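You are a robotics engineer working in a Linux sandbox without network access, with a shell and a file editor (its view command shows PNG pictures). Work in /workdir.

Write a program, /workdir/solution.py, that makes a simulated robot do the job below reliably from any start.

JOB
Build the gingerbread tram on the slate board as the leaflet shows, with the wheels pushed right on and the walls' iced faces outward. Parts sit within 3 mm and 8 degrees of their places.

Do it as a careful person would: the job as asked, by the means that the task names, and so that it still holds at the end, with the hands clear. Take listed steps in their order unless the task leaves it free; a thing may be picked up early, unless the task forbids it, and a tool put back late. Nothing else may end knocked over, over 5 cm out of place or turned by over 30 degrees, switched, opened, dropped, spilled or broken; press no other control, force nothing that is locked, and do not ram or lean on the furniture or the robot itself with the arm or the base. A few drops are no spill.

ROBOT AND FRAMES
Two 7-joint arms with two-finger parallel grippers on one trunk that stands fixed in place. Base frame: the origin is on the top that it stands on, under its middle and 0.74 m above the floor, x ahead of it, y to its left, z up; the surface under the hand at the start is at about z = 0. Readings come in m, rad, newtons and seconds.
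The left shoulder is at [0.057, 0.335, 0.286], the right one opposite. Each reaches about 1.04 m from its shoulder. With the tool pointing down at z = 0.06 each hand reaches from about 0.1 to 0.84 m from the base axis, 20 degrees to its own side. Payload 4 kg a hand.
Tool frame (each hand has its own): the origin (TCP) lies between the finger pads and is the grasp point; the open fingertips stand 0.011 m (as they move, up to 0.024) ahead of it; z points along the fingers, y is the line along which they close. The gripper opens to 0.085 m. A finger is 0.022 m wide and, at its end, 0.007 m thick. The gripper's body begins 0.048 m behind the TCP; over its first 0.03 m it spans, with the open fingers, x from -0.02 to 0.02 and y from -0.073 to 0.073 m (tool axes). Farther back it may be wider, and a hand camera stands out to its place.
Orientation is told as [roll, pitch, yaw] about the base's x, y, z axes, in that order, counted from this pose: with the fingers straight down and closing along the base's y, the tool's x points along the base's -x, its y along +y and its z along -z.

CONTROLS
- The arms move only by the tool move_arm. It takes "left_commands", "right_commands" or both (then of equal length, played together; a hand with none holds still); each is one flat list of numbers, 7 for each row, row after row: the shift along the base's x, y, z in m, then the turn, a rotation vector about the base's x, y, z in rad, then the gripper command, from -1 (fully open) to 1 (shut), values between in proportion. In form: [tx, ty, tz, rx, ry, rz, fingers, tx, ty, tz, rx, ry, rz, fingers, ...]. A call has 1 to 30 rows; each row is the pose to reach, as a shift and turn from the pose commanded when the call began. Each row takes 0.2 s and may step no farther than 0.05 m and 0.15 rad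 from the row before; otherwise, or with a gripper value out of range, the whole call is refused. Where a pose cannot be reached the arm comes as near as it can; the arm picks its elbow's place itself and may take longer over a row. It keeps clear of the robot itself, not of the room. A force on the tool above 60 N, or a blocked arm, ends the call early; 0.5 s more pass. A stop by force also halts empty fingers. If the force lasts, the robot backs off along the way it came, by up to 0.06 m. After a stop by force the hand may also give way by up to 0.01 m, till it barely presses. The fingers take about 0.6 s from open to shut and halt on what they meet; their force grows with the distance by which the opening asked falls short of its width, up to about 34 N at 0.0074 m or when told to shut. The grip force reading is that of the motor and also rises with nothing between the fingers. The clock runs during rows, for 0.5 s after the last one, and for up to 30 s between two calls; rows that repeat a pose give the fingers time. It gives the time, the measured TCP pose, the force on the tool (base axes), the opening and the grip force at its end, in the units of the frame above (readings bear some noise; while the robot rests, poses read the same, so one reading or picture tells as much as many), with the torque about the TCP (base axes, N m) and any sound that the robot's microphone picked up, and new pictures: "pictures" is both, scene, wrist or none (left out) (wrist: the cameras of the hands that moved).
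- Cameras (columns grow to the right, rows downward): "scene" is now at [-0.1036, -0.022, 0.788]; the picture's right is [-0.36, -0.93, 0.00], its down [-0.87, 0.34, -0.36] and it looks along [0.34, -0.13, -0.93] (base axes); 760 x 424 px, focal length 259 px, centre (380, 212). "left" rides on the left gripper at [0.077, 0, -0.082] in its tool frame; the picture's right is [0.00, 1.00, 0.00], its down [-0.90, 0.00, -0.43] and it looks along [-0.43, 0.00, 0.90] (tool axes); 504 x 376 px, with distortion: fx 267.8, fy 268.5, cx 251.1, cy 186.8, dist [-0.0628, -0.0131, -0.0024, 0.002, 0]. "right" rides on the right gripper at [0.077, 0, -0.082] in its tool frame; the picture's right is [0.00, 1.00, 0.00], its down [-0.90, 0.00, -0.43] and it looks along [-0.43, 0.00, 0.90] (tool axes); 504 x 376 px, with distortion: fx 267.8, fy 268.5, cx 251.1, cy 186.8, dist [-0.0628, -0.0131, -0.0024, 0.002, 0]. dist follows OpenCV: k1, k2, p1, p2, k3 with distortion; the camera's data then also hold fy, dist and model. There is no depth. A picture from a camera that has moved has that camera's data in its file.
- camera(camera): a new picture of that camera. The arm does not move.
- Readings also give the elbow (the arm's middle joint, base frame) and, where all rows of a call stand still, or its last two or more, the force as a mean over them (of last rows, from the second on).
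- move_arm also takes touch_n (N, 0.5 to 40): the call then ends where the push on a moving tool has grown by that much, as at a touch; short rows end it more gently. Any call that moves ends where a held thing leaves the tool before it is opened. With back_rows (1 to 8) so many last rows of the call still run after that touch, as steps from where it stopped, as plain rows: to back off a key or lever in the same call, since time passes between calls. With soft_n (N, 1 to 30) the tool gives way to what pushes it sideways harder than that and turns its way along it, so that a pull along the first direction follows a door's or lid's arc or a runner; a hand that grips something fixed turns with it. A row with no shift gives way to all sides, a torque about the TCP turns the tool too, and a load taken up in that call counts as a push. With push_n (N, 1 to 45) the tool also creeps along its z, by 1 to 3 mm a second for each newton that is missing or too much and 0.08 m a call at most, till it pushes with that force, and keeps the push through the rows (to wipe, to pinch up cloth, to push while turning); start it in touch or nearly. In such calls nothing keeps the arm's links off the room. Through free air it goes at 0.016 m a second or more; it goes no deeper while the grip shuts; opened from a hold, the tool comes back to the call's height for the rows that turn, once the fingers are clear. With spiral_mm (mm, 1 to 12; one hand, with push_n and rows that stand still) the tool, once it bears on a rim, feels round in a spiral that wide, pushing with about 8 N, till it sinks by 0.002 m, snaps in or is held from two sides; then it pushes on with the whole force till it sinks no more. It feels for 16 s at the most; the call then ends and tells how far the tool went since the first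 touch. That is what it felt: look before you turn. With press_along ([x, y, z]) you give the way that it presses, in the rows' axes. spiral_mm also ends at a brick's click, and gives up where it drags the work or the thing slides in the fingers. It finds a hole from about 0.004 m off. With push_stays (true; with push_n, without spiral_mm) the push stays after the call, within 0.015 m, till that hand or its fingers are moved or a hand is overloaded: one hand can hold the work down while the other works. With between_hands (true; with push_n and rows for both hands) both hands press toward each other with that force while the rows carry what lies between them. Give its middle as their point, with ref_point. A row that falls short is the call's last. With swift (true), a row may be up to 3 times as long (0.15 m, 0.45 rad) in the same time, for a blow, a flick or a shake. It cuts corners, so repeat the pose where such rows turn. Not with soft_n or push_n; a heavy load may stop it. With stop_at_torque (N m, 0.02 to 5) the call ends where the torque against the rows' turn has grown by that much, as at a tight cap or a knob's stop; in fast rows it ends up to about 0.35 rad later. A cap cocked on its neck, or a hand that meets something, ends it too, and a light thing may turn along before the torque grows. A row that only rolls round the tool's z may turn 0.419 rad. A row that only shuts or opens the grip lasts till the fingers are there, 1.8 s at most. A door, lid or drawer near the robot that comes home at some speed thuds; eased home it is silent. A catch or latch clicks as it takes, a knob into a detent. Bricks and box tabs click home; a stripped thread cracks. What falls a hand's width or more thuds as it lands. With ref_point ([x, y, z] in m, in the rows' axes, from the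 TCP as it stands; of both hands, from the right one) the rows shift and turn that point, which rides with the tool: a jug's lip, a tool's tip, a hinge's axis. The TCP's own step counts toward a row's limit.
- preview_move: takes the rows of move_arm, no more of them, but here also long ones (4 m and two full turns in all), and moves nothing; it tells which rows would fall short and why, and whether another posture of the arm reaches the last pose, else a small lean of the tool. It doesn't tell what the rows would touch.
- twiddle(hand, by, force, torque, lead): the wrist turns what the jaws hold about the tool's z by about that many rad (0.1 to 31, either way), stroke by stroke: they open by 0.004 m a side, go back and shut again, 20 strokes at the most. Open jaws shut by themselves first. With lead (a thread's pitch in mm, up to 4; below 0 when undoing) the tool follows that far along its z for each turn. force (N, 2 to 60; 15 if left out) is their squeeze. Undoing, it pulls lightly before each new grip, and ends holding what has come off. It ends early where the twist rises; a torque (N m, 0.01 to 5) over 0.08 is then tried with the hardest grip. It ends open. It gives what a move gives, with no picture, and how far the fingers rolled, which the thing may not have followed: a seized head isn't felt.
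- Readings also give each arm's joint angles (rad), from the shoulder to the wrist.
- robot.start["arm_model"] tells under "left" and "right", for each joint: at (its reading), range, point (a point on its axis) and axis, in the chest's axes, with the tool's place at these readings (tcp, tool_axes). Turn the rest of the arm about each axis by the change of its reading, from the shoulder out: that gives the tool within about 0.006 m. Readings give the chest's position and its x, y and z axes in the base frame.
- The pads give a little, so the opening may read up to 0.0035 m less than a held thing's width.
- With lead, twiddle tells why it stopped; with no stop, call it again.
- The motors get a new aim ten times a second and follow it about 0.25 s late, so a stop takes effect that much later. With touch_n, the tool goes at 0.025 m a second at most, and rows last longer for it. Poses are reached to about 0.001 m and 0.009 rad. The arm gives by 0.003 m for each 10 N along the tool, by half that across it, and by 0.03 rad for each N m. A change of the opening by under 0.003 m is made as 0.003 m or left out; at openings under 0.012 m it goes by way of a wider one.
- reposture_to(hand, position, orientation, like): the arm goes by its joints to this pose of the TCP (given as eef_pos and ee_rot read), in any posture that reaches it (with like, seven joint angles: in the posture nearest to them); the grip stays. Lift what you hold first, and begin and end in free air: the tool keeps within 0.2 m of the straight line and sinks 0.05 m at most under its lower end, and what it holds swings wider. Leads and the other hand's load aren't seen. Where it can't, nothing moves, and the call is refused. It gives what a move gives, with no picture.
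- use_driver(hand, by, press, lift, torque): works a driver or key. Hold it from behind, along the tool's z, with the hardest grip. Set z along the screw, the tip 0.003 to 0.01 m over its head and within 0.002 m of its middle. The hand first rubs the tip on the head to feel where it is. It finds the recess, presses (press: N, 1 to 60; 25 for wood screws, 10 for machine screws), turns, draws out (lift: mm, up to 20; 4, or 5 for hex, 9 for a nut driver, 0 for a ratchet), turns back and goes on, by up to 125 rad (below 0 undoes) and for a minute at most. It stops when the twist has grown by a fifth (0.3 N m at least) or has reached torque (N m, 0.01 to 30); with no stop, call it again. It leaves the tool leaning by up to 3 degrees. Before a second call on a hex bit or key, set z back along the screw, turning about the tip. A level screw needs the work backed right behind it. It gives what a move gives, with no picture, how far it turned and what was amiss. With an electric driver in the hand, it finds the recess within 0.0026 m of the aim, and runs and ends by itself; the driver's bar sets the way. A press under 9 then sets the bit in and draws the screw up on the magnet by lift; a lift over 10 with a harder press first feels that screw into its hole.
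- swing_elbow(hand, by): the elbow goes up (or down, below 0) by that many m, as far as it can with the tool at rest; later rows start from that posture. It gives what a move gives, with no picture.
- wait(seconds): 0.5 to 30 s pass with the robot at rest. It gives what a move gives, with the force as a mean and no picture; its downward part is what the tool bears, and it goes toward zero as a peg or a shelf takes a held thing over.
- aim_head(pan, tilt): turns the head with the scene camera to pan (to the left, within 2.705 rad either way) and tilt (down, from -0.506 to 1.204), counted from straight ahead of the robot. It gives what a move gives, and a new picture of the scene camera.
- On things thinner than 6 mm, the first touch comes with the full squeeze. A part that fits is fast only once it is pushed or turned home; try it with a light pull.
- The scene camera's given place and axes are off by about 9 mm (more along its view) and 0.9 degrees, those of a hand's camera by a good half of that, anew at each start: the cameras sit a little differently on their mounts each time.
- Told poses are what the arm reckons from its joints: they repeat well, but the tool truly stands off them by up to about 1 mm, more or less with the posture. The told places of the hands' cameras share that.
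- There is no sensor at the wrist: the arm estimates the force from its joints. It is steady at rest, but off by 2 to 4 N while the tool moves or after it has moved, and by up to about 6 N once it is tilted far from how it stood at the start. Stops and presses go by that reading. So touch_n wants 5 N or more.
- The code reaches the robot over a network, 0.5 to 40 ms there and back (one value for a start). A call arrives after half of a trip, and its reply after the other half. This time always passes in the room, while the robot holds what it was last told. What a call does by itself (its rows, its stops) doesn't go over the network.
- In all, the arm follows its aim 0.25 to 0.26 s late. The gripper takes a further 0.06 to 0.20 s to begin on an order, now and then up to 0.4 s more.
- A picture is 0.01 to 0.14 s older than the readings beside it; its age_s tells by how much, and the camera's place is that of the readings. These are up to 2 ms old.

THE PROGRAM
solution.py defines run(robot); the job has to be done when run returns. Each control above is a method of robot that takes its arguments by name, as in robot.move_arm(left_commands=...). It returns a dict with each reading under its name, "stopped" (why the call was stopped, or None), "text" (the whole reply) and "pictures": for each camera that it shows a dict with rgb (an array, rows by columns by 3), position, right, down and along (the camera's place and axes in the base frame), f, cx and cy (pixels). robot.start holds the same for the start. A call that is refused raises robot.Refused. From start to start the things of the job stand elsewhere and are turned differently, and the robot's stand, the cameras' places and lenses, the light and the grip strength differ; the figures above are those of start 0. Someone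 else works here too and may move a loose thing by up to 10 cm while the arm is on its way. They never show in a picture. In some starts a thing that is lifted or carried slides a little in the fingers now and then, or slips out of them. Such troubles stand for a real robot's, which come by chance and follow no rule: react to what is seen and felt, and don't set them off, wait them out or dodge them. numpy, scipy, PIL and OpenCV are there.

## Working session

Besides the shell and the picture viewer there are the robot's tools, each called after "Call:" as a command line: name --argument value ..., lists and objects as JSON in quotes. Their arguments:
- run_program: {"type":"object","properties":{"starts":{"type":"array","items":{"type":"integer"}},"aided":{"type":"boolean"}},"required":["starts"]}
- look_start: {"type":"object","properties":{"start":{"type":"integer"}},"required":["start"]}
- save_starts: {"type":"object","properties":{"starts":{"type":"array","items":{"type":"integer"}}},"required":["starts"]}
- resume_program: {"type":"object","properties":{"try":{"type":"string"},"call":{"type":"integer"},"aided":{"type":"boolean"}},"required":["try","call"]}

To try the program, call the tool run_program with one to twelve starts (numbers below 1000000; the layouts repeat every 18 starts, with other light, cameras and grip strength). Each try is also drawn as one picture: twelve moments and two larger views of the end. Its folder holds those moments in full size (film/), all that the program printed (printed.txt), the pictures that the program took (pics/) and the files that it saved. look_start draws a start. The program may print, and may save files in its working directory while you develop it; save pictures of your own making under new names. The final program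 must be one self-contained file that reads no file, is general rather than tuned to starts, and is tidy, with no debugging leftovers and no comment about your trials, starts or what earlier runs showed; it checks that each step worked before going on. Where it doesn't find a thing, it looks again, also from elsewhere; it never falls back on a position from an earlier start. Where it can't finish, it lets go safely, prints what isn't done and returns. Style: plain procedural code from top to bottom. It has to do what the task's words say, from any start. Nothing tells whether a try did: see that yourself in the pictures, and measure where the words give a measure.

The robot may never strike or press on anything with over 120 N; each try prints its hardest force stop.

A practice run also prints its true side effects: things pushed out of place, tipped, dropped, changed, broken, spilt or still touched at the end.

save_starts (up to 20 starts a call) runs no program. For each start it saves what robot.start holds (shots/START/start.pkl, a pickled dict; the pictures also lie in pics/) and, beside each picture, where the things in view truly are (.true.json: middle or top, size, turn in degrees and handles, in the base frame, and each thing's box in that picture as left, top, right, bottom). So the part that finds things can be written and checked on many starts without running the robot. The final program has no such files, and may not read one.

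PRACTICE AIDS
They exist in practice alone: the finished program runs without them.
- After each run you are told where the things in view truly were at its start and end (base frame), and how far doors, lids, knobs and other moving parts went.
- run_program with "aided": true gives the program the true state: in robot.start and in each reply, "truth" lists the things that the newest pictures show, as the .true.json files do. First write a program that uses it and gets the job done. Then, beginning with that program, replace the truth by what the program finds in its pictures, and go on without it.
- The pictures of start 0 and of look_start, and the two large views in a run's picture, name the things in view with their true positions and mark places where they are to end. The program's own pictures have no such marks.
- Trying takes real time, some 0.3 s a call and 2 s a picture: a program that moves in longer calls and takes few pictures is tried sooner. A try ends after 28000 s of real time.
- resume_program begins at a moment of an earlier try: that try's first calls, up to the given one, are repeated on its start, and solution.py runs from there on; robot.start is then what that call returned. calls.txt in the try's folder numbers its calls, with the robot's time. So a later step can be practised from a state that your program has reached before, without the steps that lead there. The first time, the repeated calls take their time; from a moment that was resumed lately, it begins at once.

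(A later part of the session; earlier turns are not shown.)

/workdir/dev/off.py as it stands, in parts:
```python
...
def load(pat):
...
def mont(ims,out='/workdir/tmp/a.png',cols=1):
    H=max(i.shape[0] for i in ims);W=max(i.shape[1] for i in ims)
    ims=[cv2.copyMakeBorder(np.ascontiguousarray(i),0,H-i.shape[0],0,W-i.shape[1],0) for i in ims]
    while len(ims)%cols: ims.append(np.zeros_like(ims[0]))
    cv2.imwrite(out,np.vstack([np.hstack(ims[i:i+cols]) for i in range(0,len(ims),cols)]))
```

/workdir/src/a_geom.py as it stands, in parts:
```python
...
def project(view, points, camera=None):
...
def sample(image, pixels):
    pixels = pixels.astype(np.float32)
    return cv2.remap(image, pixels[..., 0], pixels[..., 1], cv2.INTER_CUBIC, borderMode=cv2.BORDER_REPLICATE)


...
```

```bash
cd /workdir; sed -n 371,720p src/f_build.py
```

```text
    else:
        raise Trouble(f'there is no way to get at the {name}')
    hand, pose = best['hand'], best['pose']
    NOTE('drag', name, hand, best['cost'], place(inv(POSE[name]), point) / MM, way / MM, tilt(pose))
    OPENING[hand] = 0
    travel(hand, behind(pose, 0.1), pose, shifted(pose, way))
    set_fingers(hand, 0)
    if not move(hand, pose, step=0.005, touch_n=8):
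        move(hand, shifted(pose, way * (1 + 9 * MM / norm(way))), step=0.004, touch_n=10)
    NOTE('dragged', (tool(hand) - pose)[:3, 3] / MM, NOW[hand + '_ft_force'], NOW['stopped'])
    move(hand, behind(shifted(AIM[hand], -3 * MM * way / norm(way)), 0.05), step=0.01)


# ---------------------------------------------------------------- setting a part in

def way_out(name):
    """The direction in which the part would come off the tram."""
    return POSE['board'][:3, :3] @ PLACE[name][:3, 1 if kind(name) == 'wheel' else 2]


def to_do():
    return [name for name, _, _ in STEPS if CARRIER.get(name) != 'board']


def covered(name):
    """Whether a later part sits on or over this one, and so holds and hides it."""
    return any(name in SUPPORTS[part] or (kind(name), part) == ('wheel', 'floor') for part in load_of('board'))


def note_gaps(views):
    """Strikes off, from the top down, the parts that were set in but are no longer in their places."""
    for name, _, _ in STEPS[::-1]:
        if name not in to_do() and not covered(name) and favour(views, [(SOLID[name], POSE[name])], [], all_but([name])) < 0.3:
            print(f'The {name} has come off.')
            NOTE('GONE', name)
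            SHOW(name + ' off', views)
            lose(name)


def look_at_place(name, hand, clear):
    """Carries the part over the tram and takes pictures from both sides of its place."""
    tram = group('board')
    for _ in range(3):
        if lost('board'):
            find('board', [])
        board = POSE['board']
        home = board @ PLACE[name] @ inv(POSE[name])
        poses = lookouts(hand, shifted(home, way_out(name) * clear), 0.05, (0.085, -0.085))
        travel(hand, *poses, home)
        views = [look(hand)]
        follow(name, hand, views)
        found = spot(views[0], tram, board, 0.13)
        put(tram, found['pose'] if found else NOWHERE)
        if norm(corners([(BOARD, board)]) - corners([(BOARD, POSE['board'])])).max() < 15 * MM:
            for pose in poses[1:]:
                go(hand, pose)
                views.append(look(hand))
            put(tram, fit(views, tram, ON_TABLE)['pose'])
            return [set_right(view, fit([view], tram, SLIGHTLY, (2, 2))['pose']) for view in views]
        SHOW(name + ' no board', views)
    raise Trouble('the board does not stay in sight')


def judge_place(name, views):
    """Where the part belongs, judged by the parts that take it."""
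    supports = SUPPORTS[name]
    near = fit(views, supports, [0.5 * MM] * 3 + [0.004, 0.004, 0.008], (2, 2))
    NOTE('place', POSE['board'][:3, 3] / MM, as_six(inv(POSE[supports[0]]) @ near['pose']) / MM, near['share'], near['count'])
    return near['pose'] @ inv(PLACE[supports[0]]) @ PLACE[name]


def look_closely(name, hand, earlier):
    """Measures the tram and the part in the fingers anew. Gives the part's place, or None if either is unclear."""
    view, before = look(hand), POSE['board']
    found = fit([view], group('board'), SHOVED, (12, 6, 3, 2))
    if found['share'] < 0.5:
        SHOW(name + ' lost tram', [view])
        return None
    put(group('board'), found['pose'])
    earlier[:] = [set_right(old, before) for old in earlier]
    views = [view] + (look_across(hand) if thin(hand) or KINDS[kind(name)]['ends'] else [])
    clear = follow(name, hand, views)
    SHOW(name + ' place', views)
    return judge_place(name, earlier + [view]) if clear else None


def line_up(hand, goal, tip, out):
    """The arm stops anywhere within its dead band, so it comes in anew till the part's tip is right over its place."""
    for k in range(5):
        off = place(goal, tip) - place(tool(hand), tip)
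        if k and norm(np.cross(off, out)) < (0.22 + 0.05 * k) * MM:
            break
        aim = shifted(goal, place(goal, tip) - goal[:3, 3] - tool(hand)[:3, :3] @ tip) if k else goal
        go(hand, shifted(aim, (2 * out + 1.5 * np.array([np.cos(2.4 * k), np.sin(2.4 * k), 0]) + UP) * MM), aim)


def at_distance(hand, home, out, distance):
    """The commanded pose, moved along the way out till it is so far from home."""
    return shifted(AIM[hand], out * (distance - (AIM[hand] - home)[:3, 3] @ out))


def push(hand, home, out, distance, force):
    """Pushes gently along the way in till the part is so far from home, or bears. Gives the distance that is left."""
    move(hand, at_distance(hand, home, out, distance), step=0.001, touch_n=force)
    NOTE('pushed', POSE['board'][:3, :3].T @ (tool(hand) - home)[:3, 3] / MM, NOW[hand + '_ft_force'])
    return (tool(hand) - home)[:3, 3] @ out


def has_caught(name, pose, goal):
    """Whether the part, at this pose, has entered at both its ends and stands straight."""
    ends = np.outer(BOTH, [KINDS[kind(name)]['ends'] * MM, 0, 0])
    off, out = place(pose, ends) - place(goal, ends), way_out(name)
    NOTE('caught', name, off @ out / MM, norm(np.cross(off, out)) / MM, norm(way_between(goal, pose)[3:]))
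    return (max(off @ out) < (KINDS[kind(name)]['in'][1] + 3.7) * MM and norm(np.cross(off, out)).max() < 4 * MM
            and norm(way_between(goal, pose)[3:]) < 0.12)


def insert(name, hand):
    """Starts the part into its opening, makes sure by sight that it has caught, and pushes it home."""
    touch, catch, force = np.multiply(KINDS[kind(name)]['in'], (MM, MM, 1))
    earlier = look_at_place(name, hand, touch + 5 * MM)
    note_gaps(earlier)
    if to_do()[0] != name:
        raise Trouble(f'the {to_do()[0]} has to go on first')
    entry = above(shifted(judge_place(name, earlier) @ inv(POSE[name]), way_out(name) * (touch + 4 * MM)), 4 * MM)
    go(hand, above(entry, 0.03), entry)
    for along, across in PECKS:
        goal = look_closely(name, hand, earlier)
        if goal is None:
            raise Trouble(f'the {name} and its place are not both to be seen')
        home, out = goal @ inv(POSE[name]), way_out(name)
        NOTE('finger room', clearance(home, NOW[hand + '_grip_width'], all_but([])) / MM)
        if clearance(home, NOW[hand + '_grip_width'], all_but([])) < -3 * MM:
            raise Trouble(f'the {name} has shifted so far in the fingers that they are in its way')
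        home = shifted(home, (along * np.cross(out, home[:3, 1]) + across * home[:3, 1]) * MM)
        tip = place(POSE[name], [0, 0, 0 if kind(name) == 'wheel' else SOLID[name]['low'][2]])
        line_up(hand, shifted(home, out * (touch + 3 * MM)), tip, out)
        push(hand, home, out, catch, 9)
        goal = look_closely(name, hand, earlier)
        if goal is not None and has_caught(name, tool(hand) @ POSE[name], goal):
            if push(hand, goal @ inv(POSE[name]), out, -2.5 * MM, force) < 4 * MM:
                return
        go(hand, at_distance(hand, home, out, touch + 6 * MM), step=0.004)
    raise Trouble(f'the {name} does not go in')


def off_place(name, pose, goal):
    """How far the part at this pose stands proud, and how far astray it is otherwise; a turn of 7 degrees counts as 3 mm."""
    way = min((way_between(goal, pose @ turn) for turn in alike_turns(name)), key=lambda way: norm(way[3:]))
    return way[:3] @ way_out(name), max(norm(np.cross(way[:3], way_out(name))), 0.025 * norm(way[3:]))


def check(name, hand):
    """Measures by sight how far off its place the part is: infinitely far, if it isn't seen there."""
    park(other(hand))
    tram, views = group('board'), []
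    for pose in lookouts(hand, AIM[hand], 0.03, (0.07, -0.07)):
        go(hand, pose)
        views.append(look(hand))
    found = fit(views, tram, ON_TABLE)
    if found['share'] < 0.5:
        put(tram, NOWHERE)
        return np.inf
    put(tram, found['pose'])
    views = [set_right(view, fit([view], tram, SLIGHTLY, (2, 2))['pose']) for view in views]
    goal = judge_place(name, views)
    spread = [0.7 * MM, 3 * MM, 0.7 * MM] if kind(name) == 'wheel' else [0.7 * MM, 0.7 * MM, 3 * MM]
    found = fit(views, [name], spread + [0.03] * 3, (8, 4, 2), goal)
    there = found['share'] > 0.3 and shows(views, [name], found['pose'])
    NOTE('CHECK', name, as_six(inv(goal) @ found['pose']) / MM, found['share'], found['count'], there)
    SHOW(name + ' check', views)
    if not there:
        return np.inf
    POSE[name] = found['pose']
    note_gaps(views)
    return max(off_place(name, found['pose'], goal))


def press(name):
    """Pushes a part that stands proud home with the fingertips, as pulling it off could take others along. Gives the hand."""
    def cost(option):
        hand, pose = option
        camera_inside = pose[:3, 0] @ end[:3, 1] < 0
        return awkwardness(hand, pose) + 0.3 * camera_inside + 9 * (clearance(pose, opening, all_but([name])) < 0)

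    touch, _, force = np.multiply(KINDS[kind(name)]['in'], (MM, MM, 1))
    opening, end = 12 * MM, POSE['board'] @ PLACE[name]
    tips = at(0, 15.6, -4.6, roll=-25) if kind(name) == 'wheel' else frame(z=SOLID[name]['high'][2])
    poses = [end @ tips @ at(yaw=yaw) @ behind(DOWN, fingertip_lead(opening)) for yaw in (90, -90)]
    hand, pose = min(itertools.product(HANDS, poses), key=cost)
    start = shifted(pose, way_out(name) * (touch + 8 * MM))
    OPENING[hand] = opening
    travel(hand, start, pose)
    move(hand, shifted(pose, way_out(name) * -2.5 * MM), step=0.001, touch_n=force)
    NOTE('PRESS', name, hand, (tool(hand) - pose)[:3, 3] @ way_out(name) / MM, NOW[hand + '_ft_force'])
    go(hand, start, raised(start, pose[2, 3] + 0.06), step=0.01)
    set_fingers(hand, 0.05)
    return hand


def is_home(name):
    """Whether a part that had to be searched for sits in its place after all, or does so once it is pressed."""
    proud, astray = off_place(name, POSE[name], POSE['board'] @ PLACE[name])
    NOTE('is home', name, proud / MM, astray / MM)
    if max(abs(proud), astray) < 2 * MM:
        return True
    return astray < 3 * MM and -3 * MM < proud < (KINDS[kind(name)]['in'][0] - 1) * MM and check(name, press(name)) < 3 * MM


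# ---------------------------------------------------------------- the job

def free_spots(name, hand, pose):
    """Poses like this one for the part that the hand holds, on the bare table and with room all round, best first."""
    def judge(option):
        return dict(option, cost=option['cost'] + awkwardness(hand, option['pose'] @ inv(POSE[name])))

    box = corners([(SOLID[name], pose)])
    lying = frame(*-box[:, :2].mean(0), -box[:, 2].min()) @ pose
    taken = KDTree(edge_points([*all_but([]), (ROBOT_POSTS, np.eye(4))])[:, :2])
    options = [{'pose': frame(x, y, 0, yaw) @ lying, 'cost': norm([x - 0.3, y - SIDE[hand] * 0.15])}
               for x, y in itertools.product(np.arange(0.1, 0.5, 0.03), np.arange(-0.5, 0.5, 0.03))
               if taken.query((x, y))[0] > norm(np.ptp(box[:, :2], axis=0)) / 2 + 0.05 for yaw in np.radians(range(0, 360, 90))]
    return (option['pose'] for option in by_cost(options, judge, 1.5))


def put_back(name, grip):
    """Sets the part down where it was taken or, if the arm cannot get there as it holds the part, on a free spot."""
    hand = grip['hand']
    for pose in itertools.chain([grip['from']], itertools.islice(free_spots(name, hand, grip['from']), 6)):
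        goal = pose @ inv(POSE[name])
        try:
            travel(hand, above(goal, 0.03), goal)
            break
        except Refusal as refusal:
            print(f'No setting down there: {refusal}')
    else:
        raise Trouble(f'there is nowhere to set the {name} down')
    move(hand, above(goal, -2 * MM), step=0.002, touch_n=8)
    release(hand)
    if pose is grip['from'] and grip.get('holder') and not lost(name):
        POSE[name], CARRIER[name] = pose, grip['holder']


def locate(name, near):
    """Finds the board and the part again if they are lost. True if the part had to be searched for on its own."""
    if lost('board'):
        find('board', [])
    if lost(name) and name in CARRIER:
        find(CARRIER[name], [])
    if not lost(name):
        return False
    find_fallen(name, near)
    if kind(name) == 'wheel':
        POSE[name] = POSE[name] @ frame(pitch=np.arctan2(POSE[name][2, 0], POSE[name][2, 2]))
    return True


def build(name):
    """Sets one part in, and begins again from whatever state a mishap leaves. False if an earlier step has come undone."""
    grip, tried, misses, searches, near = None, [], 0, 0, POSE['board'][:3, 3]
    for _ in range(ATTEMPTS):
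        try:
            if grip and not (load_of(grip['hand']) and holding(grip['hand'])):
                release(grip['hand'])
            elif grip and (tried.count(grip['key']) % 2 == 0 or to_do()[0] != name):
                put_back(name, grip)
            if to_do()[0] != name:
                return False
            if CARRIER.get(name) not in HANDS:
                grip, misses = None, misses + 1
                just_seen = locate(name, near)
                near = POSE[name][:3, 3]
                if just_seen and is_home(name):
                    return True
                grip = choose_grip(name, tried)
                if not grip:
                    push_clear(name)
                    raise Trouble(f'the {name} was hemmed in')
                pick(name, grip, just_seen)
                misses = 0
            if not grip['final']:
                grip = hand_over(name, grip)
            insert(name, grip['hand'])
            release(grip['hand'])
            fault = check(name, grip['hand'])
            if 2 * MM < fault < np.inf:
                fault = check(name, press(name))
            if fault < 3 * MM:
                return True
            lose(name)
            raise Trouble(f'the {name} does not sit in its place')
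        except Trouble as trouble:
            print(f'Trouble with the {name}: {trouble}')
            NOTE('TROUBLE', name, trouble)
            searches += isinstance(trouble, Unseen)
            if searches == 2:
                break
            if grip:
                SHOW(name + ' trouble', [look(grip['hand'])])
                tried.append(grip['key'])
                near = tool(grip['hand'])[:3, 3]
            if misses and misses % 3 == 0 and CARRIER.get(name) not in HANDS:
                lose(name)
            elif not grip:
                put(group(name), NOWHERE)
    if CARRIER.get(name) in HANDS:
        put_back(name, grip)
    raise Trouble(f'the {name} could not be set in')


def finish():
    """Takes the hands out of the way and tells what is left to do."""
    for hand in HANDS:
        try:
            if load_of(hand):
                move(hand, above(AIM[hand], -AIM[hand][2, 3]), step=0.015, touch_n=8)
                release(hand)
            park(hand)
        except Trouble as trouble:
            print(f'The {hand} hand stays where it is: {trouble}')
    print('Not done: ' + ', '.join(to_do()) if to_do() else 'The tram is built.')


def run(robot):
    NOW.update(robot.start, robot=robot)
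    AIM.update({hand: tool(hand) for hand in HANDS})
    try:
        survey()
        for _ in range(len(STEPS) + SETBACKS):
            name = next(iter(to_do()), None)
            if name and build(name):
                POSE[name], CARRIER[name] = POSE['board'] @ PLACE[name], 'board'
    except Trouble as trouble:
        print(f'Stopping: {trouble}')
    finish()
```

```bash
cd /workdir; cat runs/049_start138/printed.txt | tail -20; grep -nE "TROUBLE|DROP|fallen|stray|shows|is home|glance" runs/049_start138/log.txt | cut -c1-220 | tail -60; cat dev/x7.py dev/guard.py; cat dev/hooks.py
```

```text
Trouble with the side wall 1: the held thing left the tool (harness)
Trouble with the side wall 2: the held thing left the tool (harness)
Trouble with the sign 1: the held thing left the tool (harness)
Trouble with the pantograph: the held thing left the tool (harness)
No picture from there: no hand gets there
Trouble with the pantograph: the pantograph is nowhere to be seen
No picture from there: no hand gets there
Trouble with the pantograph: the pantograph is nowhere to be seen
Stopping: the pantograph could not be set in
Not done: pantograph
281:[619 1276/2077] stray [ 351. -131.  135.] 0.022
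282:[619 1276/2085] fallen pantograph (0.57, 4) [ 352.3  -130.11  108.04] up [-0.07 -0.12 -0.99] [(0.57, 29), (0.15, -27), (0.16, -34), (0.64, 14), (0.33, 5), (0.21, 18), (0.29, -47), (0.34, 3), (0.39, -11), (0.36, 13), 
283:[628 1305/2116] stray [-78.12 100.     3.  ] 0.326
284:[628 1305/2116] stray [-78.12 271.87   3.  ] 0.275
285:[635 1322/2134] stray [-90.12 161.5    3.  ] 0.359
286:[635 1322/2134] stray [-88.62  34.     3.  ] 0.044
287:[635 1322/2138] fallen pantograph (0.35, 62) [-89.13 178.78  16.89] up [ 0.63 -0.67 -0.39] [(0.23, 242), (0.2, 231), (0.22, 271), (0.26, 322), (0.26, 257), (0.34, 374), (0.26, 271), (0.3, 344), (0.23, 274), (0.34, 37
288:[651 1378/2175] stray [ -81.25 -178.12    3.  ] 0.328
289:[651 1378/2175] stray [-28.12 -62.5   51.  ] 0.177
290:[660 1394/2188] stray [ -90.25 -116.62    3.  ] 0.356
291:[660 1394/2188] stray [ -90.25 -199.12    3.  ] 0.249
292:[660 1394/2194] fallen pantograph (0.43, 78) [-89.37 -98.66  16.49] up [ 0.7  -0.67 -0.26] [(0.32, 365), (0.39, 387), (0.35, 379), (0.34, 347), (0.35, 357), (0.32, 355), (0.29, 315), (0.29, 307), (0.4, 411), (0.38, 3
293:[672 1422/2218] stray [292.5  570.62   3.  ] 0.466
294:[672 1422/2218] stray [139.38 570.62   3.  ] 0.427
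295:[685 1440/2238] stray [297.   572.12   3.  ] 0.500
296:[685 1440/2238] stray [225.   570.62   3.  ] 0.352
297:[685 1440/2247] fallen pantograph (0.4, 142) [305.43 577.02  14.71] up [-0.82  0.04  0.57] [(0.26, 503), (0.24, 529), (0.24, 187), (0.28, 486), (0.25, 510), (0.39, 687), (0.4, 699), (0.42, 687), (0.23, 40), (0.25, 54
298:[695 1468/2269] stray [139.38 563.12   3.  ] 0.668
299:[695 1468/2269] stray [ 67.38 564.62   3.  ] 0.483
300:[695 1468/2275] fallen pantograph (0.21, 54) [139.68 560.21  16.03] up [ 0.55 -0.73 -0.4 ] [(0.26, 154), (0.26, 111), (0.14, 341), (0.23, -10), (0.21, 475), (0.16, 284), (0.24, 14), (0.23, -25), (0.23, 395), (0.24, 3
301:[707 1496/2299] TROUBLE pantograph the pantograph is nowhere to be seen
302:[718 1519/2318] stray [354.42 558.3    3.  ] 0.260
303:[718 1519/2318] stray [426.3 558.3   3. ] 0.247
304:[731 1542/2347] stray [358.92 570.3    3.  ] 0.531
305:[731 1542/2347] stray [286.93 568.8    3.  ] 0.363
306:[731 1542/2352] fallen pantograph (0.2, 79) [362.1  570.17  12.44] up [-0.68  0.71  0.2 ] [(0.18, 289), (0.14, 392), (0.14, 443), (0.14, 450), (0.14, 331), (0.14, 380), (0.18, 298), (0.17, 432), (0.18, 395), (0.2, 50
307:[745 1566/2375] stray [427.8 570.3   3. ] 0.531
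308:[745 1566/2375] stray [355.8 568.8   3. ] 0.334
309:[745 1566/2379] fallen pantograph (0.2, 72) [428.08 571.41  14.8 ] up [-0.76 -0.61  0.2 ] [(0.18, 86), (0.2, 204), (0.16, 323), (0.19, 197), (0.2, 196), (0.18, 282), (0.13, 426), (0.15, 379), (0.19, 512), (0.14, 436)
310:[758 1592/2403] stray [504.37 450.   123.  ] 0.153
311:[758 1592/2403] stray [576.25 450.   123.  ] 0.117
312:[770 1617/2426] stray [496.87 568.5    3.  ] 0.362
313:[770 1617/2426] stray [568.87 568.5    3.  ] 0.326
314:[770 1617/2429] fallen pantograph (0.28, 46) [541.17 566.92  18.41] up [-0.47  0.63 -0.62] [(0.22, 161), (0.28, 316), (0.23, 201), (0.27, 275), (0.22, 270), (0.32, 315), (0.2, 246), (0.29, 170), (0.28, 204), (0.31, -
315:[778 1634/2446] stray [613.75 568.5    3.  ] 0.366
316:[778 1634/2446] stray [541.75 568.5    3.  ] 0.338
317:[778 1634/2450] fallen pantograph (0.34, 40) [590.35 567.11  25.52] up [-0.38  0.58 -0.72] [(0.34, 281), (0.3, 249), (0.31, 242), (0.31, 257), (0.27, 236), (0.31, 240), (0.3, 246), (0.36, 268), (0.27, 239), (0.28, 23
318:[791 1656/2480] stray [341.87  -9.38 135.  ] 0.031
319:[791 1656/2480] stray [ 354.38 -140.62   75.  ] 0.026
320:[803 1682/2510] stray [ 352.37 -127.87  135.  ] 0.027
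321:[803 1682/2521] fallen pantograph (0.58, 14) [ 341.95 -128.78  116.49] up [-0.72 -0.53  0.45] [(0.2, 2), (0.36, -18), (0.2, -187), (0.33, 0), (0.27, -28), (0.29, 5), (0.07, -4), (0.67, -38), (0.6, 2), (0.48, -7), (0.
322:[826 1739/2585] stray [-81.25 100.     3.  ] 0.321
323:[826 1739/2585] stray [-78.12 271.87   3.  ] 0.263
324:[835 1757/2605] stray [-87.25 176.5    3.  ] 0.332
325:[835 1757/2605] stray [-84.25  77.5    3.  ] 0.258
326:[835 1757/2608] fallen pantograph (0.25, 70) [-83.63 200.3    9.79] up [-0.67  0.67  0.33] [(0.24, 341), (0.17, 295), (0.2, 312), (0.2, 283), (0.18, 300), (0.22, 300), (0.13, -110), (0.23, 341), (0.2, 269), (0.25, 35
327:[851 1817/2645] stray [ -81.25 -178.12    3.  ] 0.330
328:[851 1817/2645] stray [-21.87 -65.62  57.  ] 0.190
329:[860 1834/2660] stray [ -90.25 -116.62    3.  ] 0.356
330:[860 1834/2660] stray [ -90.25 -197.62    3.  ] 0.244
331:[860 1834/2664] fallen pantograph (0.39, 72) [-89.28 -92.87  16.05] up [-0.66  0.68 -0.33] [(0.38, 410), (0.34, 350), (0.39, 357), (0.34, 318), (0.26, 313), (0.36, 346), (0.38, 414), (0.38, 386), (0.28, 317), (0.38, 
332:[872 1863/2689] stray [292.5  570.62   3.  ] 0.455
333:[872 1863/2689] stray [139.38 570.62   3.  ] 0.425
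334:[885 1882/2711] stray [298.5  572.12   3.  ] 0.505
335:[885 1882/2711] stray [226.5  570.62   3.  ] 0.361
336:[885 1882/2716] fallen pantograph (0.41, 154) [317.99 576.75  14.22] up [-0.81 -0.05  0.59] [(0.26, 513), (0.24, 514), (0.22, 496), (0.25, 462), (0.26, 455), (0.41, 689), (0.26, 557), (0.25, 75), (0.26, 544), (0.26, 
337:[895 1911/2733] stray [140.87 563.12   3.  ] 0.666
338:[895 1911/2733] stray [ 68.88 564.62   3.  ] 0.491
339:[895 1911/2736] fallen pantograph (0.26, 66) [142.89 566.34   6.12] up [-0.52 -0.82  0.23] [(0.23, 75), (0.21, 338), (0.24, 177), (0.21, 42), (0.16, 333), (0.21, 12), (0.21, 182), (0.22, 81), (0.25, 71), (0.14, 226),
340:[907 1939/2758] TROUBLE pantograph the pantograph is nowhere to be seen

# ---- drop harness: opens the fingers at a random point of some carries
ATTEMPTS = 7
CHANCE = {'wheel': 0.2, 'floor': 0.4, 'end wall': 0.3, 'side wall': 0.3, 'roof': 0.5, 'sign': 0.4, 'pantograph': 0.7}
_H = {'plan': {}, 'truth': {}}
_call7 = call
def call(control, **k):
    hand = k.get('hand') or ('left' if 'left_commands' in k else 'right')
    load = load_of(hand) if control in ('move_arm', 'reposture_to') else []
    if load and _H['plan'].get(load[0]):
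        _H['plan'][load[0]] -= 1
        if _H['plan'][load[0]] == 0:
            u = _H['rng'].uniform(0.15, 1)
            if control == 'move_arm':
                rows = np.reshape(k[hand + '_commands'], (-1, 7)); rows = rows[:max(1, int(round(u * len(rows))))]
                _call7(control, **{hand + '_commands': rows.ravel().tolist()})
            else:
                p = np.array(k['position']) * u + tool(hand)[:3, 3] * (1 - u)
                try: _call7(control, **dict(k, position=p.tolist()))
                except Refusal: pass
            for w in (min(NOW[hand + '_grip_width'] + 7 * MM, .085), OPENING[hand]):
                _call7('move_arm', **{hand + '_commands': [0, 0, 0, 0, 0, 0, float(1 - 2 * w / FULLY_OPEN)] * 3})
            NOTE('DROP', load[0], control, tool(hand)[:3, 3] / MM, 'board', place(inv(POSE['board']), tool(hand)[:3, 3]) / MM)
            AIM[hand] = tool(hand); NOW['stopped'] = 'the held thing left the tool (harness)'
            return NOW['stopped']
    return _call7(control, **k)
_run7 = run
def run(robot):
    _H['rng'] = rng = np.random.default_rng(int(robot.start['pictures']['scene']['rgb'].sum()))
    for name, _, _ in STEPS:
        n = int(rng.choice([1, 2, 2, 3, 3, 3, 4, 4, 5, 5, 6, 6]))
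        if rng.random() < CHANCE[kind(name)]: _H['plan'][name] = n
    _run7(robot)
_push7 = push
def push(hand, home, out, distance, force):
    name = load_of(hand)[0]
    if distance < 0 and _H['rng'].random() < SHORT:
        NOTE('DROP short', name)
        _push7(hand, home, out, min(5 * MM, (tool(hand) - home)[:3, 3] @ out), force)
        return 0
    return _push7(hand, home, out, distance, force)
SHORT = 0.1

# ---- dev guard: stop a try that takes too long
_callg = call
def call(control, **k):
    if _N[0] > MAXCALLS: raise SystemExit('dev guard: too many calls')
    return _callg(control, **k)
MAXCALLS = 1300


# ---- dev hooks
import time, pickle
np.set_printoptions(precision=2, suppress=True, linewidth=200)
def as_six(pose): return np.r_[pose[:3, 3], Rotation.from_matrix(pose[:3, :3]).as_rotvec()]
_T0 = time.time(); _N = [0]
def NOTE(*a):
    print('[%d %.0f/%.0f]' % (_N[0], NOW.get('clock', 0), time.time() - _T0), *[('%.3f' % x if isinstance(x, float) else x) for x in a], flush=True, file=open('log.txt', 'a'))
_call = call
def call(control, **k):
    _N[0] += 1
    try:
        r = _call(control, **k)
    except Refusal as e:
        NOTE('REFUSED', control, k.get('hand'), np.array(k.get('position', [])) / MM, np.array(k.get('like', [])), 'from', NOW.get(str(k.get('hand')) + '_joint angles'), str(e)[:300]); raise
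    if r and ('limit' in r or 'block' in r): NOTE('FORCE', control, r[:80], [(tool(h)[:3, 3] / MM, NOW[h + '_ft_force']) for h in HANDS])
    return r
_mv = make_view
def make_view(picture, mount):
    v = _mv(picture, mount); v['raw'] = picture['rgb']; v['n'] = _N[0]
    h = min(HANDS, key=lambda h: norm(tool(h)[:3, 3] - v['told'][:3, 3])); v['hand'] = h; v['width'] = NOW[h + '_grip_width']; v['tools'] = {k: (tool(k), NOW[k + '_grip_width']) for k in HANDS}
    return v
def overlay(v, bodies, sc=2):
    im = cv2.resize(v['raw'][:, :, ::-1].copy(), None, fx=sc, fy=sc, interpolation=cv2.INTER_CUBIC)
    eye = v['camera'][:3, 3]
    for solid, pose in bodies:
        pts = place(pose, solid['edges'][::2, 0]); px = project(v, pts); ok = within(v, px)
        if not ok.any(): continue
        pts, px = pts[ok], px[ok]
        d = cast([*bodies, *[b for b in v['hidden'] if b[0]['prisms'][0]['paint'] == PAINTS.index('finger')]], eye, pts - eye)[0]
        for x, y in ((px + 0.5) * sc - 0.5)[(1 - d) * norm(pts - eye) < 0.0006]: im[int(round(y)):int(round(y)) + 1 + (sc > 3), int(round(x)):int(round(x)) + 1 + (sc > 3)] = (255, 255, 0)
    return im[::-1, ::-1]
def SHOW(label, views):
    ims = [cv2.resize(overlay(v, all_but([]) + [(SOLID[n], tool(CARRIER[n]) @ POSE[n]) for n in POSE if CARRIER.get(n) in HANDS]), (1008, 752)) for v in views]
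    cv2.imwrite('s%03d_%s.jpg' % (_N[0], label.replace(' ', '_')), np.hstack(ims), [cv2.IMWRITE_JPEG_QUALITY, 92])
    names = {id(s): n for n, s in SOLID.items()}
    pickle.dump({'views': [{k: x for k, x in v.items() if k not in ('rgb', 'shares', 'hidden', 'fingers')} for v in views], 'POSE': dict(POSE), 'CARRIER': dict(CARRIER), 'MOUNT': dict(MOUNT), 'OPENING': dict(OPENING),
                 'NOW': {k: x for k, x in NOW.items() if k not in ('robot', 'pictures')}}, open('s%03d_%s.pkl' % (_N[0], label.replace(' ', '_')), 'wb'))
def restore(robot, f):
    d = pickle.load(open('/workdir/runs/' + f, 'rb'))
    NOW.update(d['NOW']); NOW.update(robot.start, robot=robot); POSE.update(d['POSE']); CARRIER.update(d['CARRIER']); MOUNT.update(d['MOUNT'])
    for h in HANDS: OPENING[h] = 0 if load_of(h) else NOW[h + '_grip_width']
    OPENING.update(d.get('OPENING', {})); AIM.update({h: tool(h) for h in HANDS})
    return d
```

```bash
cd /workdir; cat dev/off.py dev/fz.py tmp/q3.py tmp/l4.py
```

```text
import glob,sys
exec(open('/workdir/solution.py').read())
def NOTE(*a): print(*[('%.3f' % x if isinstance(x, float) else x) for x in a])
def SHOW(*a): pass
def load(pat):
    d=pickle.load(open(sorted(glob.glob('/workdir/runs/'+pat+'*.pkl'))[0],'rb'))
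    for D,k in((POSE,'POSE'),(CARRIER,'CARRIER'),(MOUNT,'MOUNT'),(NOW,'NOW'),(OPENING,'OPENING')): D.clear(); D.update(d.get(k,{}))
    for v in d['views']:
        v['rgb']=white_balanced(v['raw']); v['hidden']=[]
        if 'tool' in v:
            fix=v['camera']@inv(v['told']@MOUNT[v['hand']])
            T=v['tools']
            v['hidden']=[(SOLID[n],fix@T[h][0]@POSE[n]) for h in HANDS for n in load_of(h)]+[(gripper(T[h][1]),fix@T[h][0]) for h in HANDS]+[(WRIST,fix@T[other(v['hand'])][0])]
    return d['views']
def zoom(v,bodies,box,sc=5):
    """turned picture, box in turned 1x px"""
    im=overlay(v,bodies,sc); x0,y0,x1,y1=[t*sc for t in box]; return im[y0:y1,x0:x1]
def mont(ims,out='/workdir/tmp/a.png',cols=1):
    H=max(i.shape[0] for i in ims);W=max(i.shape[1] for i in ims)
    ims=[cv2.copyMakeBorder(np.ascontiguousarray(i),0,H-i.shape[0],0,W-i.shape[1],0) for i in ims]
    while len(ims)%cols: ims.append(np.zeros_like(ims[0]))
    cv2.imwrite(out,np.vstack([np.hstack(ims[i:i+cols]) for i in range(0,len(ims),cols)]))
# dev/fz.py out pat:name[:k] ... : zoomed crops around the named part (raw left, overlay right)
exec(open('/workdir/dev/off.py').read())
ims=[]
for a in sys.argv[1:]:
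    pat,name,*r=a.split(':'); name=name.replace('_',' '); vs=load(pat)
    P=POSE[name] if CARRIER.get(name) not in HANDS else None
    for v in ([vs[int(k)] for k in r[0]] if r else vs[:2]):
        Q=P if P is not None else v['tools'][CARRIER[name]][0]@POSE[name]
        if len(r)>1: c=np.array(eval(r[1]))*MM; pts=c+np.array(list(itertools.product(BOTH,BOTH,BOTH)))*0.02
        else: pts=corners([(SOLID[name],Q)])
        px=project(v,pts); px=np.array([503,375])-px; c=px.mean(0); h=int(max(np.ptp(px,axis=0).max()*0.8,30)); sc=max(2,int(round(150/h)))
        x0,y0=int(np.clip(c[0]-h,0,max(0,504-2*h))),int(np.clip(c[1]-h,0,max(0,376-2*h)))
        for B in ([],all_but([name])+[(SOLID[name],Q)]):
            ims.append(cv2.resize(np.ascontiguousarray(zoom(v,B,(x0,y0,x0+2*h,y0+2*h),sc)),(300,300),interpolation=cv2.INTER_AREA))
mont(ims,cols=4)
exec(open('/workdir/dev/off.py').read())
import re
_N0=NOTE
def NOTE(*a): pass
exec(open(sys.argv[1]).read()) if sys.argv[1].endswith('.py') else None
cases=['035_start10/s483','035_start10/s509','035_start10/s535','035_start10/s561','035_start13/s422','035_start13/s508','035_start13/s659','035_start13/s780','035_start17/s273','035_start17/s358','035_start17/s471','034_start13/s375','035_start1/s171','035_start13/s226']
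_rng=np.random.default_rng
for c in cases[int(sys.argv[2])::int(sys.argv[3])]:
    f=glob.glob('/workdir/runs/'+c+'*close.pkl')[0]; name=re.search(r's\d+_(.*)_close',f).group(1).replace('_',' ')
    vs=load(c); lose(name); vs=[with_gains(v,all_but([])) for v in vs]
    v=vs[0]; ctr=v['camera'][:3,3]+v['camera'][:3,:3]@[0,-0.146,1]*0.25
    pts=strays(vs,SOLID[name],ctr,0.12)
    out=[];t=time.time()
    for seed in range(4):
        np.random.default_rng=lambda s=None:_rng(seed)
        r=fit_fallen(vs,name,pts[0]) if pts else None
        out.append('%.2f/%d'%(r['share'],r['gain']*1e4) if r else '-')
    print(c,name,len(vs),out,'%.1fs'%((time.time()-t)/4),flush=True)
import glob,re,sys
rows=[]
for f in sorted(sum([glob.glob(f'/workdir/runs/{n}_start*/log.txt') for n in sys.argv[2:]],[])):
    cur=None
    for l in open(f):
        m=re.search(r"\] grip (\D+?)( \d)? \('(\w+)', (\d), (\d+), (\d+), ([-\d.]+), (\d+)\) (\S+) (\w+)",l)
        if m:
            cur=None
            if m[1]==sys.argv[1]: cur=dict(f=f.split('/')[-2].replace('_start',' '),rank=m[4],w=None,F=None,pecks=0,ev='',slid=[]); rows.append(cur)
        elif cur:
            m=re.search(r"\] (width|firmer) (\S+) (\S+)",l)
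            if m and not cur['pecks']: cur['w'],cur['F']=float(m[2]),float(m[3])
            cur['pecks']+=' caught ' in l
            if 'TROUBLE' in l and ('left the tool;' in l or 'slipped' in l): cur['ev']+='SLIP'
            if 'harness' in l: cur['ev']+='h'
            m=re.search(r"(SLID|held) .*\[(.*)\] (\S+) (\d+) (\S+) (\d)",l)
            if m and not cur['pecks']: cur['slid'].append([float(x) for x in m[2].split()])
import numpy as np
for c in sorted([c for c in rows if c['F']],key=lambda c:c['F']):
    s=np.sum(c['slid'],0) if c['slid'] else np.zeros(6)
    print('%s r%s F%.0f w%.1f p%d z%.0f/%.0f %s'%(c['f'],c['rank'],c['F'],c['w'],c['pecks'],s[2],s[4],c['ev']),end=' | ')
print()
```

```bash
cd /workdir; sed -n 262,283p runs/049_start138/log.txt | cut -c1-250; ls runs/049_start138/ | grep panto | grep pkl; ls runs/049_start138 | grep -v '^s[0-9]'
```

```text
[507 1058/1627] TROUBLE pantograph the held thing left the tool (harness)
[520 1079/1666] stray [363.8 558.3   3. ] 0.250
[520 1079/1666] stray [232.55 558.3    3.  ] 0.231
[533 1098/1708] stray [371.3 559.8   3. ] 0.598
[533 1098/1708] stray [443.3 561.3   3. ] 0.431
[533 1098/1724] fallen pantograph (0.33, 122) [367.29 553.78  19.41] up [-0.79  0.03 -0.62] [(0.18, 478), (0.15, 493), (0.22, 204), (0.15, 569), (0.22, 172), (0.19, 170), (0.2, 283), (0.37, 634), (0.19, 153), (0.2, 201), (0.37, 636), (0.33, 681), (0.
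[547 1128/1767] stray [243.05 570.3    3.  ] 0.521
[547 1128/1767] stray [171.05 568.8    3.  ] 0.364
[547 1128/1783] fallen pantograph (0.18, 72) [256.36 568.     9.74] up [ 0.62 -0.73  0.29] [(0.15, 423), (0.15, 425), (0.18, 218), (0.15, 418), (0.19, 167), (0.18, 464), (0.15, 271), (0.15, 451), (0.18, 372), (0.16, 234), (0.15, 372), (0.19, 445), (0
[560 1158/1840] stray [507.5 450.  123. ] 0.144
[560 1158/1840] stray [579.38 450.   123.  ] 0.111
[572 1183/1892] stray [501.5 568.5   3. ] 0.361
[572 1183/1892] stray [573.5 568.5   3. ] 0.320
[572 1183/1902] fallen pantograph (0.27, 43) [524.92 569.68  23.96] up [ 0.66  0.35 -0.67] [(0.25, 123), (0.24, 251), (0.21, 194), (0.25, 263), (0.26, 143), (0.26, 304), (0.21, 276), (0.27, 308), (0.21, 282), (0.2, 222), (0.28, 250), (0.26, 296), (0.
[580 1202/1933] stray [610.88 568.5    3.  ] 0.375
[580 1202/1933] stray [538.88 568.5    3.  ] 0.345
[580 1202/1941] fallen pantograph (0.34, 39) [593.66 566.48  25.43] up [ 0.56 -0.6  -0.58] [(0.34, 282), (0.3, 254), (0.29, 241), (0.35, 270), (0.3, 241), (0.31, 259), (0.31, 261), (0.35, 280), (0.34, 272), (0.32, 239), (0.29, 257), (0.31, 212), (0.3
[593 1226/1988] stray [ 351.25 -143.75   75.  ] 0.036
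[593 1226/1988] stray [345.  -12.5 141. ] 0.035
[619 1276/2077] stray [ 351. -131.  135.] 0.022
[619 1276/2085] fallen pantograph (0.57, 4) [ 352.3  -130.11  108.04] up [-0.07 -0.12 -0.99] [(0.57, 29), (0.15, -27), (0.16, -34), (0.64, 14), (0.33, 5), (0.21, 18), (0.29, -47), (0.34, 3), (0.39, -11), (0.36, 13), (0.67, -42), (0.31, -24), (0.6, -3
[628 1305/2116] stray [-78.12 100.     3.  ] 0.326
s500_pantograph_pick.pkl
s508_pantograph_trouble.pkl
s533_pantograph_close.pkl
s547_pantograph_close.pkl
s572_pantograph_close.pkl
s580_pantograph_close.pkl
s606_pantograph_close.pkl
s619_pantograph_close.pkl
s635_pantograph_close.pkl
s642_pantograph_close.pkl
s660_pantograph_close.pkl
s685_pantograph_close.pkl
s695_pantograph_close.pkl
s731_pantograph_close.pkl
s745_pantograph_close.pkl
s770_pantograph_close.pkl
s778_pantograph_close.pkl
s803_pantograph_close.pkl
s816_pantograph_close.pkl
s835_pantograph_close.pkl
s842_pantograph_close.pkl
s860_pantograph_close.pkl
s885_pantograph_close.pkl
s895_pantograph_close.pkl
calls.txt
film
film.png
log.txt
pics
printed.txt
solution.py
```

```bash
cd /workdir; ls runs/049_start138/*around.jpg | tail -22 | head -3; python - <<'E'
import cv2
im=cv2.imread('/workdir/runs/049_start138/s520_around.jpg'); print(im.shape)
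n=im.shape[1]//1008
ims=[cv2.resize(im[:,k*1008:(k+1)*1008],(630,470)) for k in range(n)]
import numpy as np
while len(ims)%3: ims.append(np.zeros_like(ims[0]))
cv2.imwrite('/workdir/tmp/a.png',np.vstack([np.hstack(ims[i:i+3]) for i in range(0,len(ims),3)]))
E
```

```text
runs/049_start138/s672_around.jpg
runs/049_start138/s685_around.jpg
runs/049_start138/s695_around.jpg
(752, 4032, 3)
```

View /workdir/tmp/a.png

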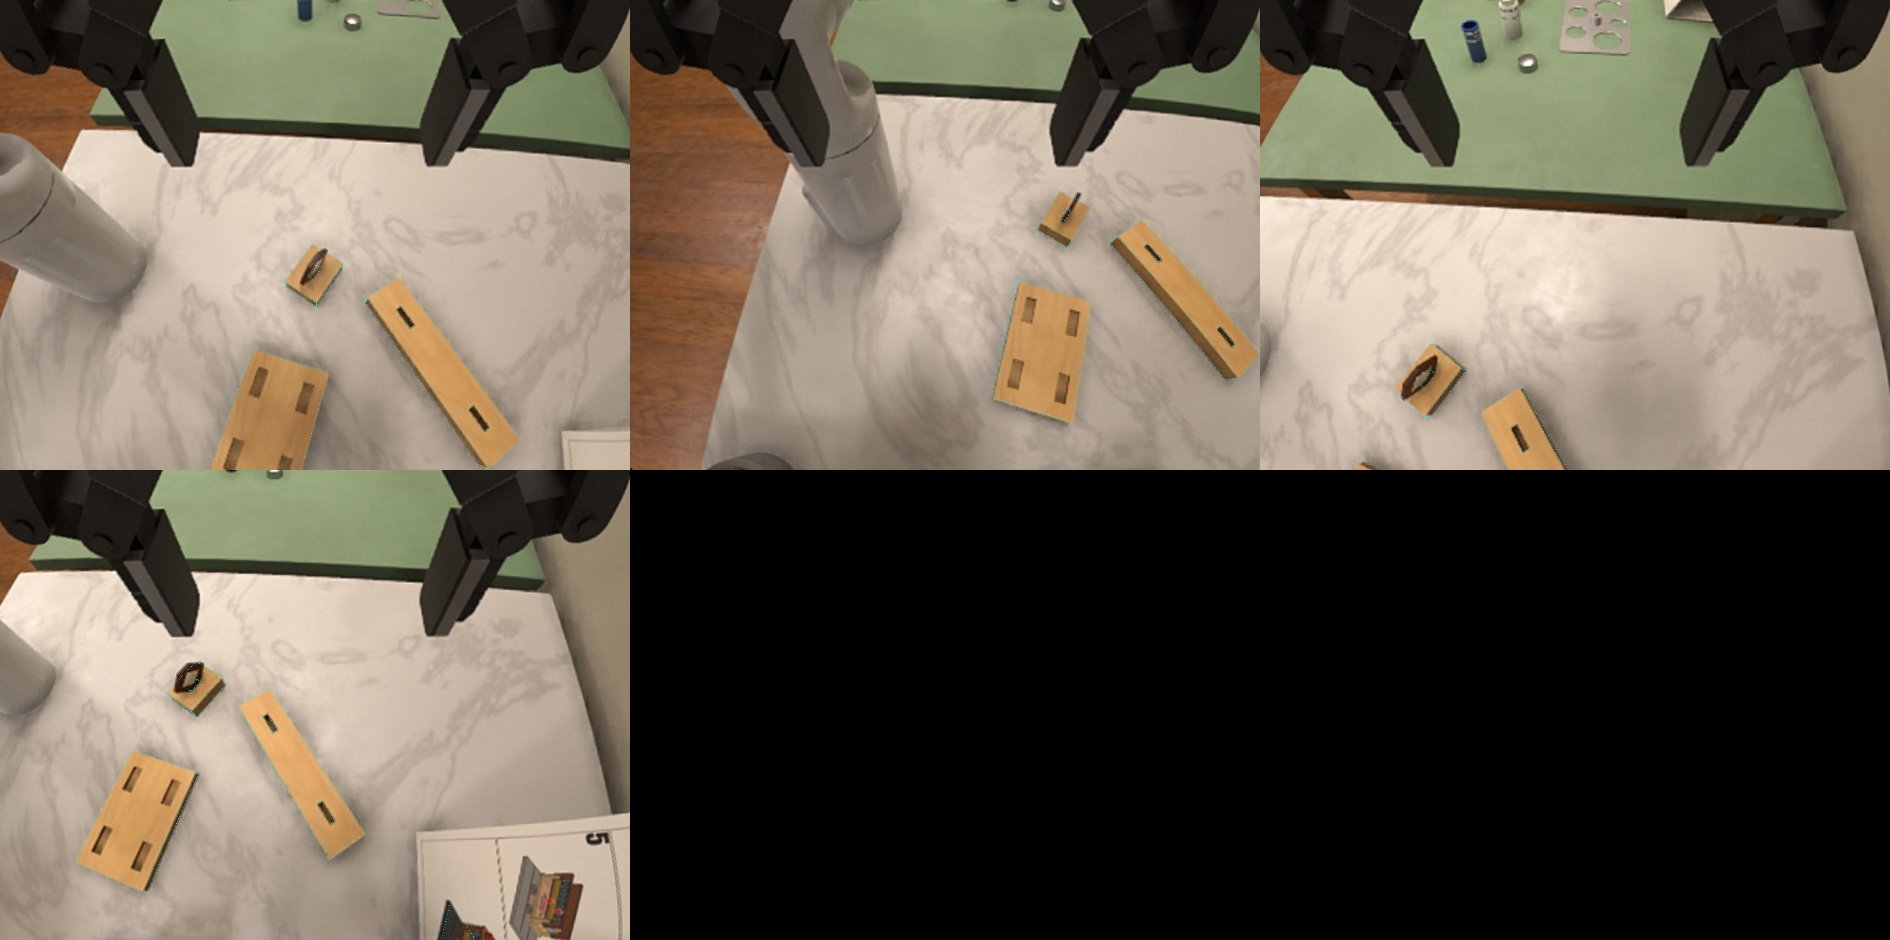

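```bash
cd /workdir; cat > tmp/m1.py <<'E'
exec(open('/workdir/dev/off.py').read())
ims=[]
for r in sys.argv[1:]:
    f=sorted(glob.glob('/workdir/runs/'+r+'/s*_survey.pkl'))[0]
    vs=load(f[len('/workdir/runs/'):-4]); v=vs[0]
    xs=np.arange(0.95,-0.25,-0.004); ys=np.arange(0.85,-0.85,-0.004)
    G=np.stack([*np.meshgrid(xs,ys,indexing='ij'),np.zeros((len(xs),len(ys)))],-1)
    im=sample(v['raw'],project(v,G))[:,:,::-1].copy()
    for y in (-0.6,-0.5,0.5,0.6):
        c=int((0.85-y)/0.004); im[::4,c]=(0,0,255)
    for x in (-0.1,0,0.7,0.8):
        c=int((0.95-x)/0.004); im[c,::4]=(255,0,0)
    cv2.putText(im,r,(5,15),0,0.5,(0,0,0),2); ims.append(im)
mont(ims,cols=4)
E
python tmp/m1.py 048_start126 048_start127 048_start128 048_start129 048_start130 048_start131 049_start132 049_start133 049_start134 049_start135 049_start136 049_start137 049_start138 049_start139 049_start140 049_start141 049_start142 049_start143 048_start112 048_start114
```

```text
(no output)
```

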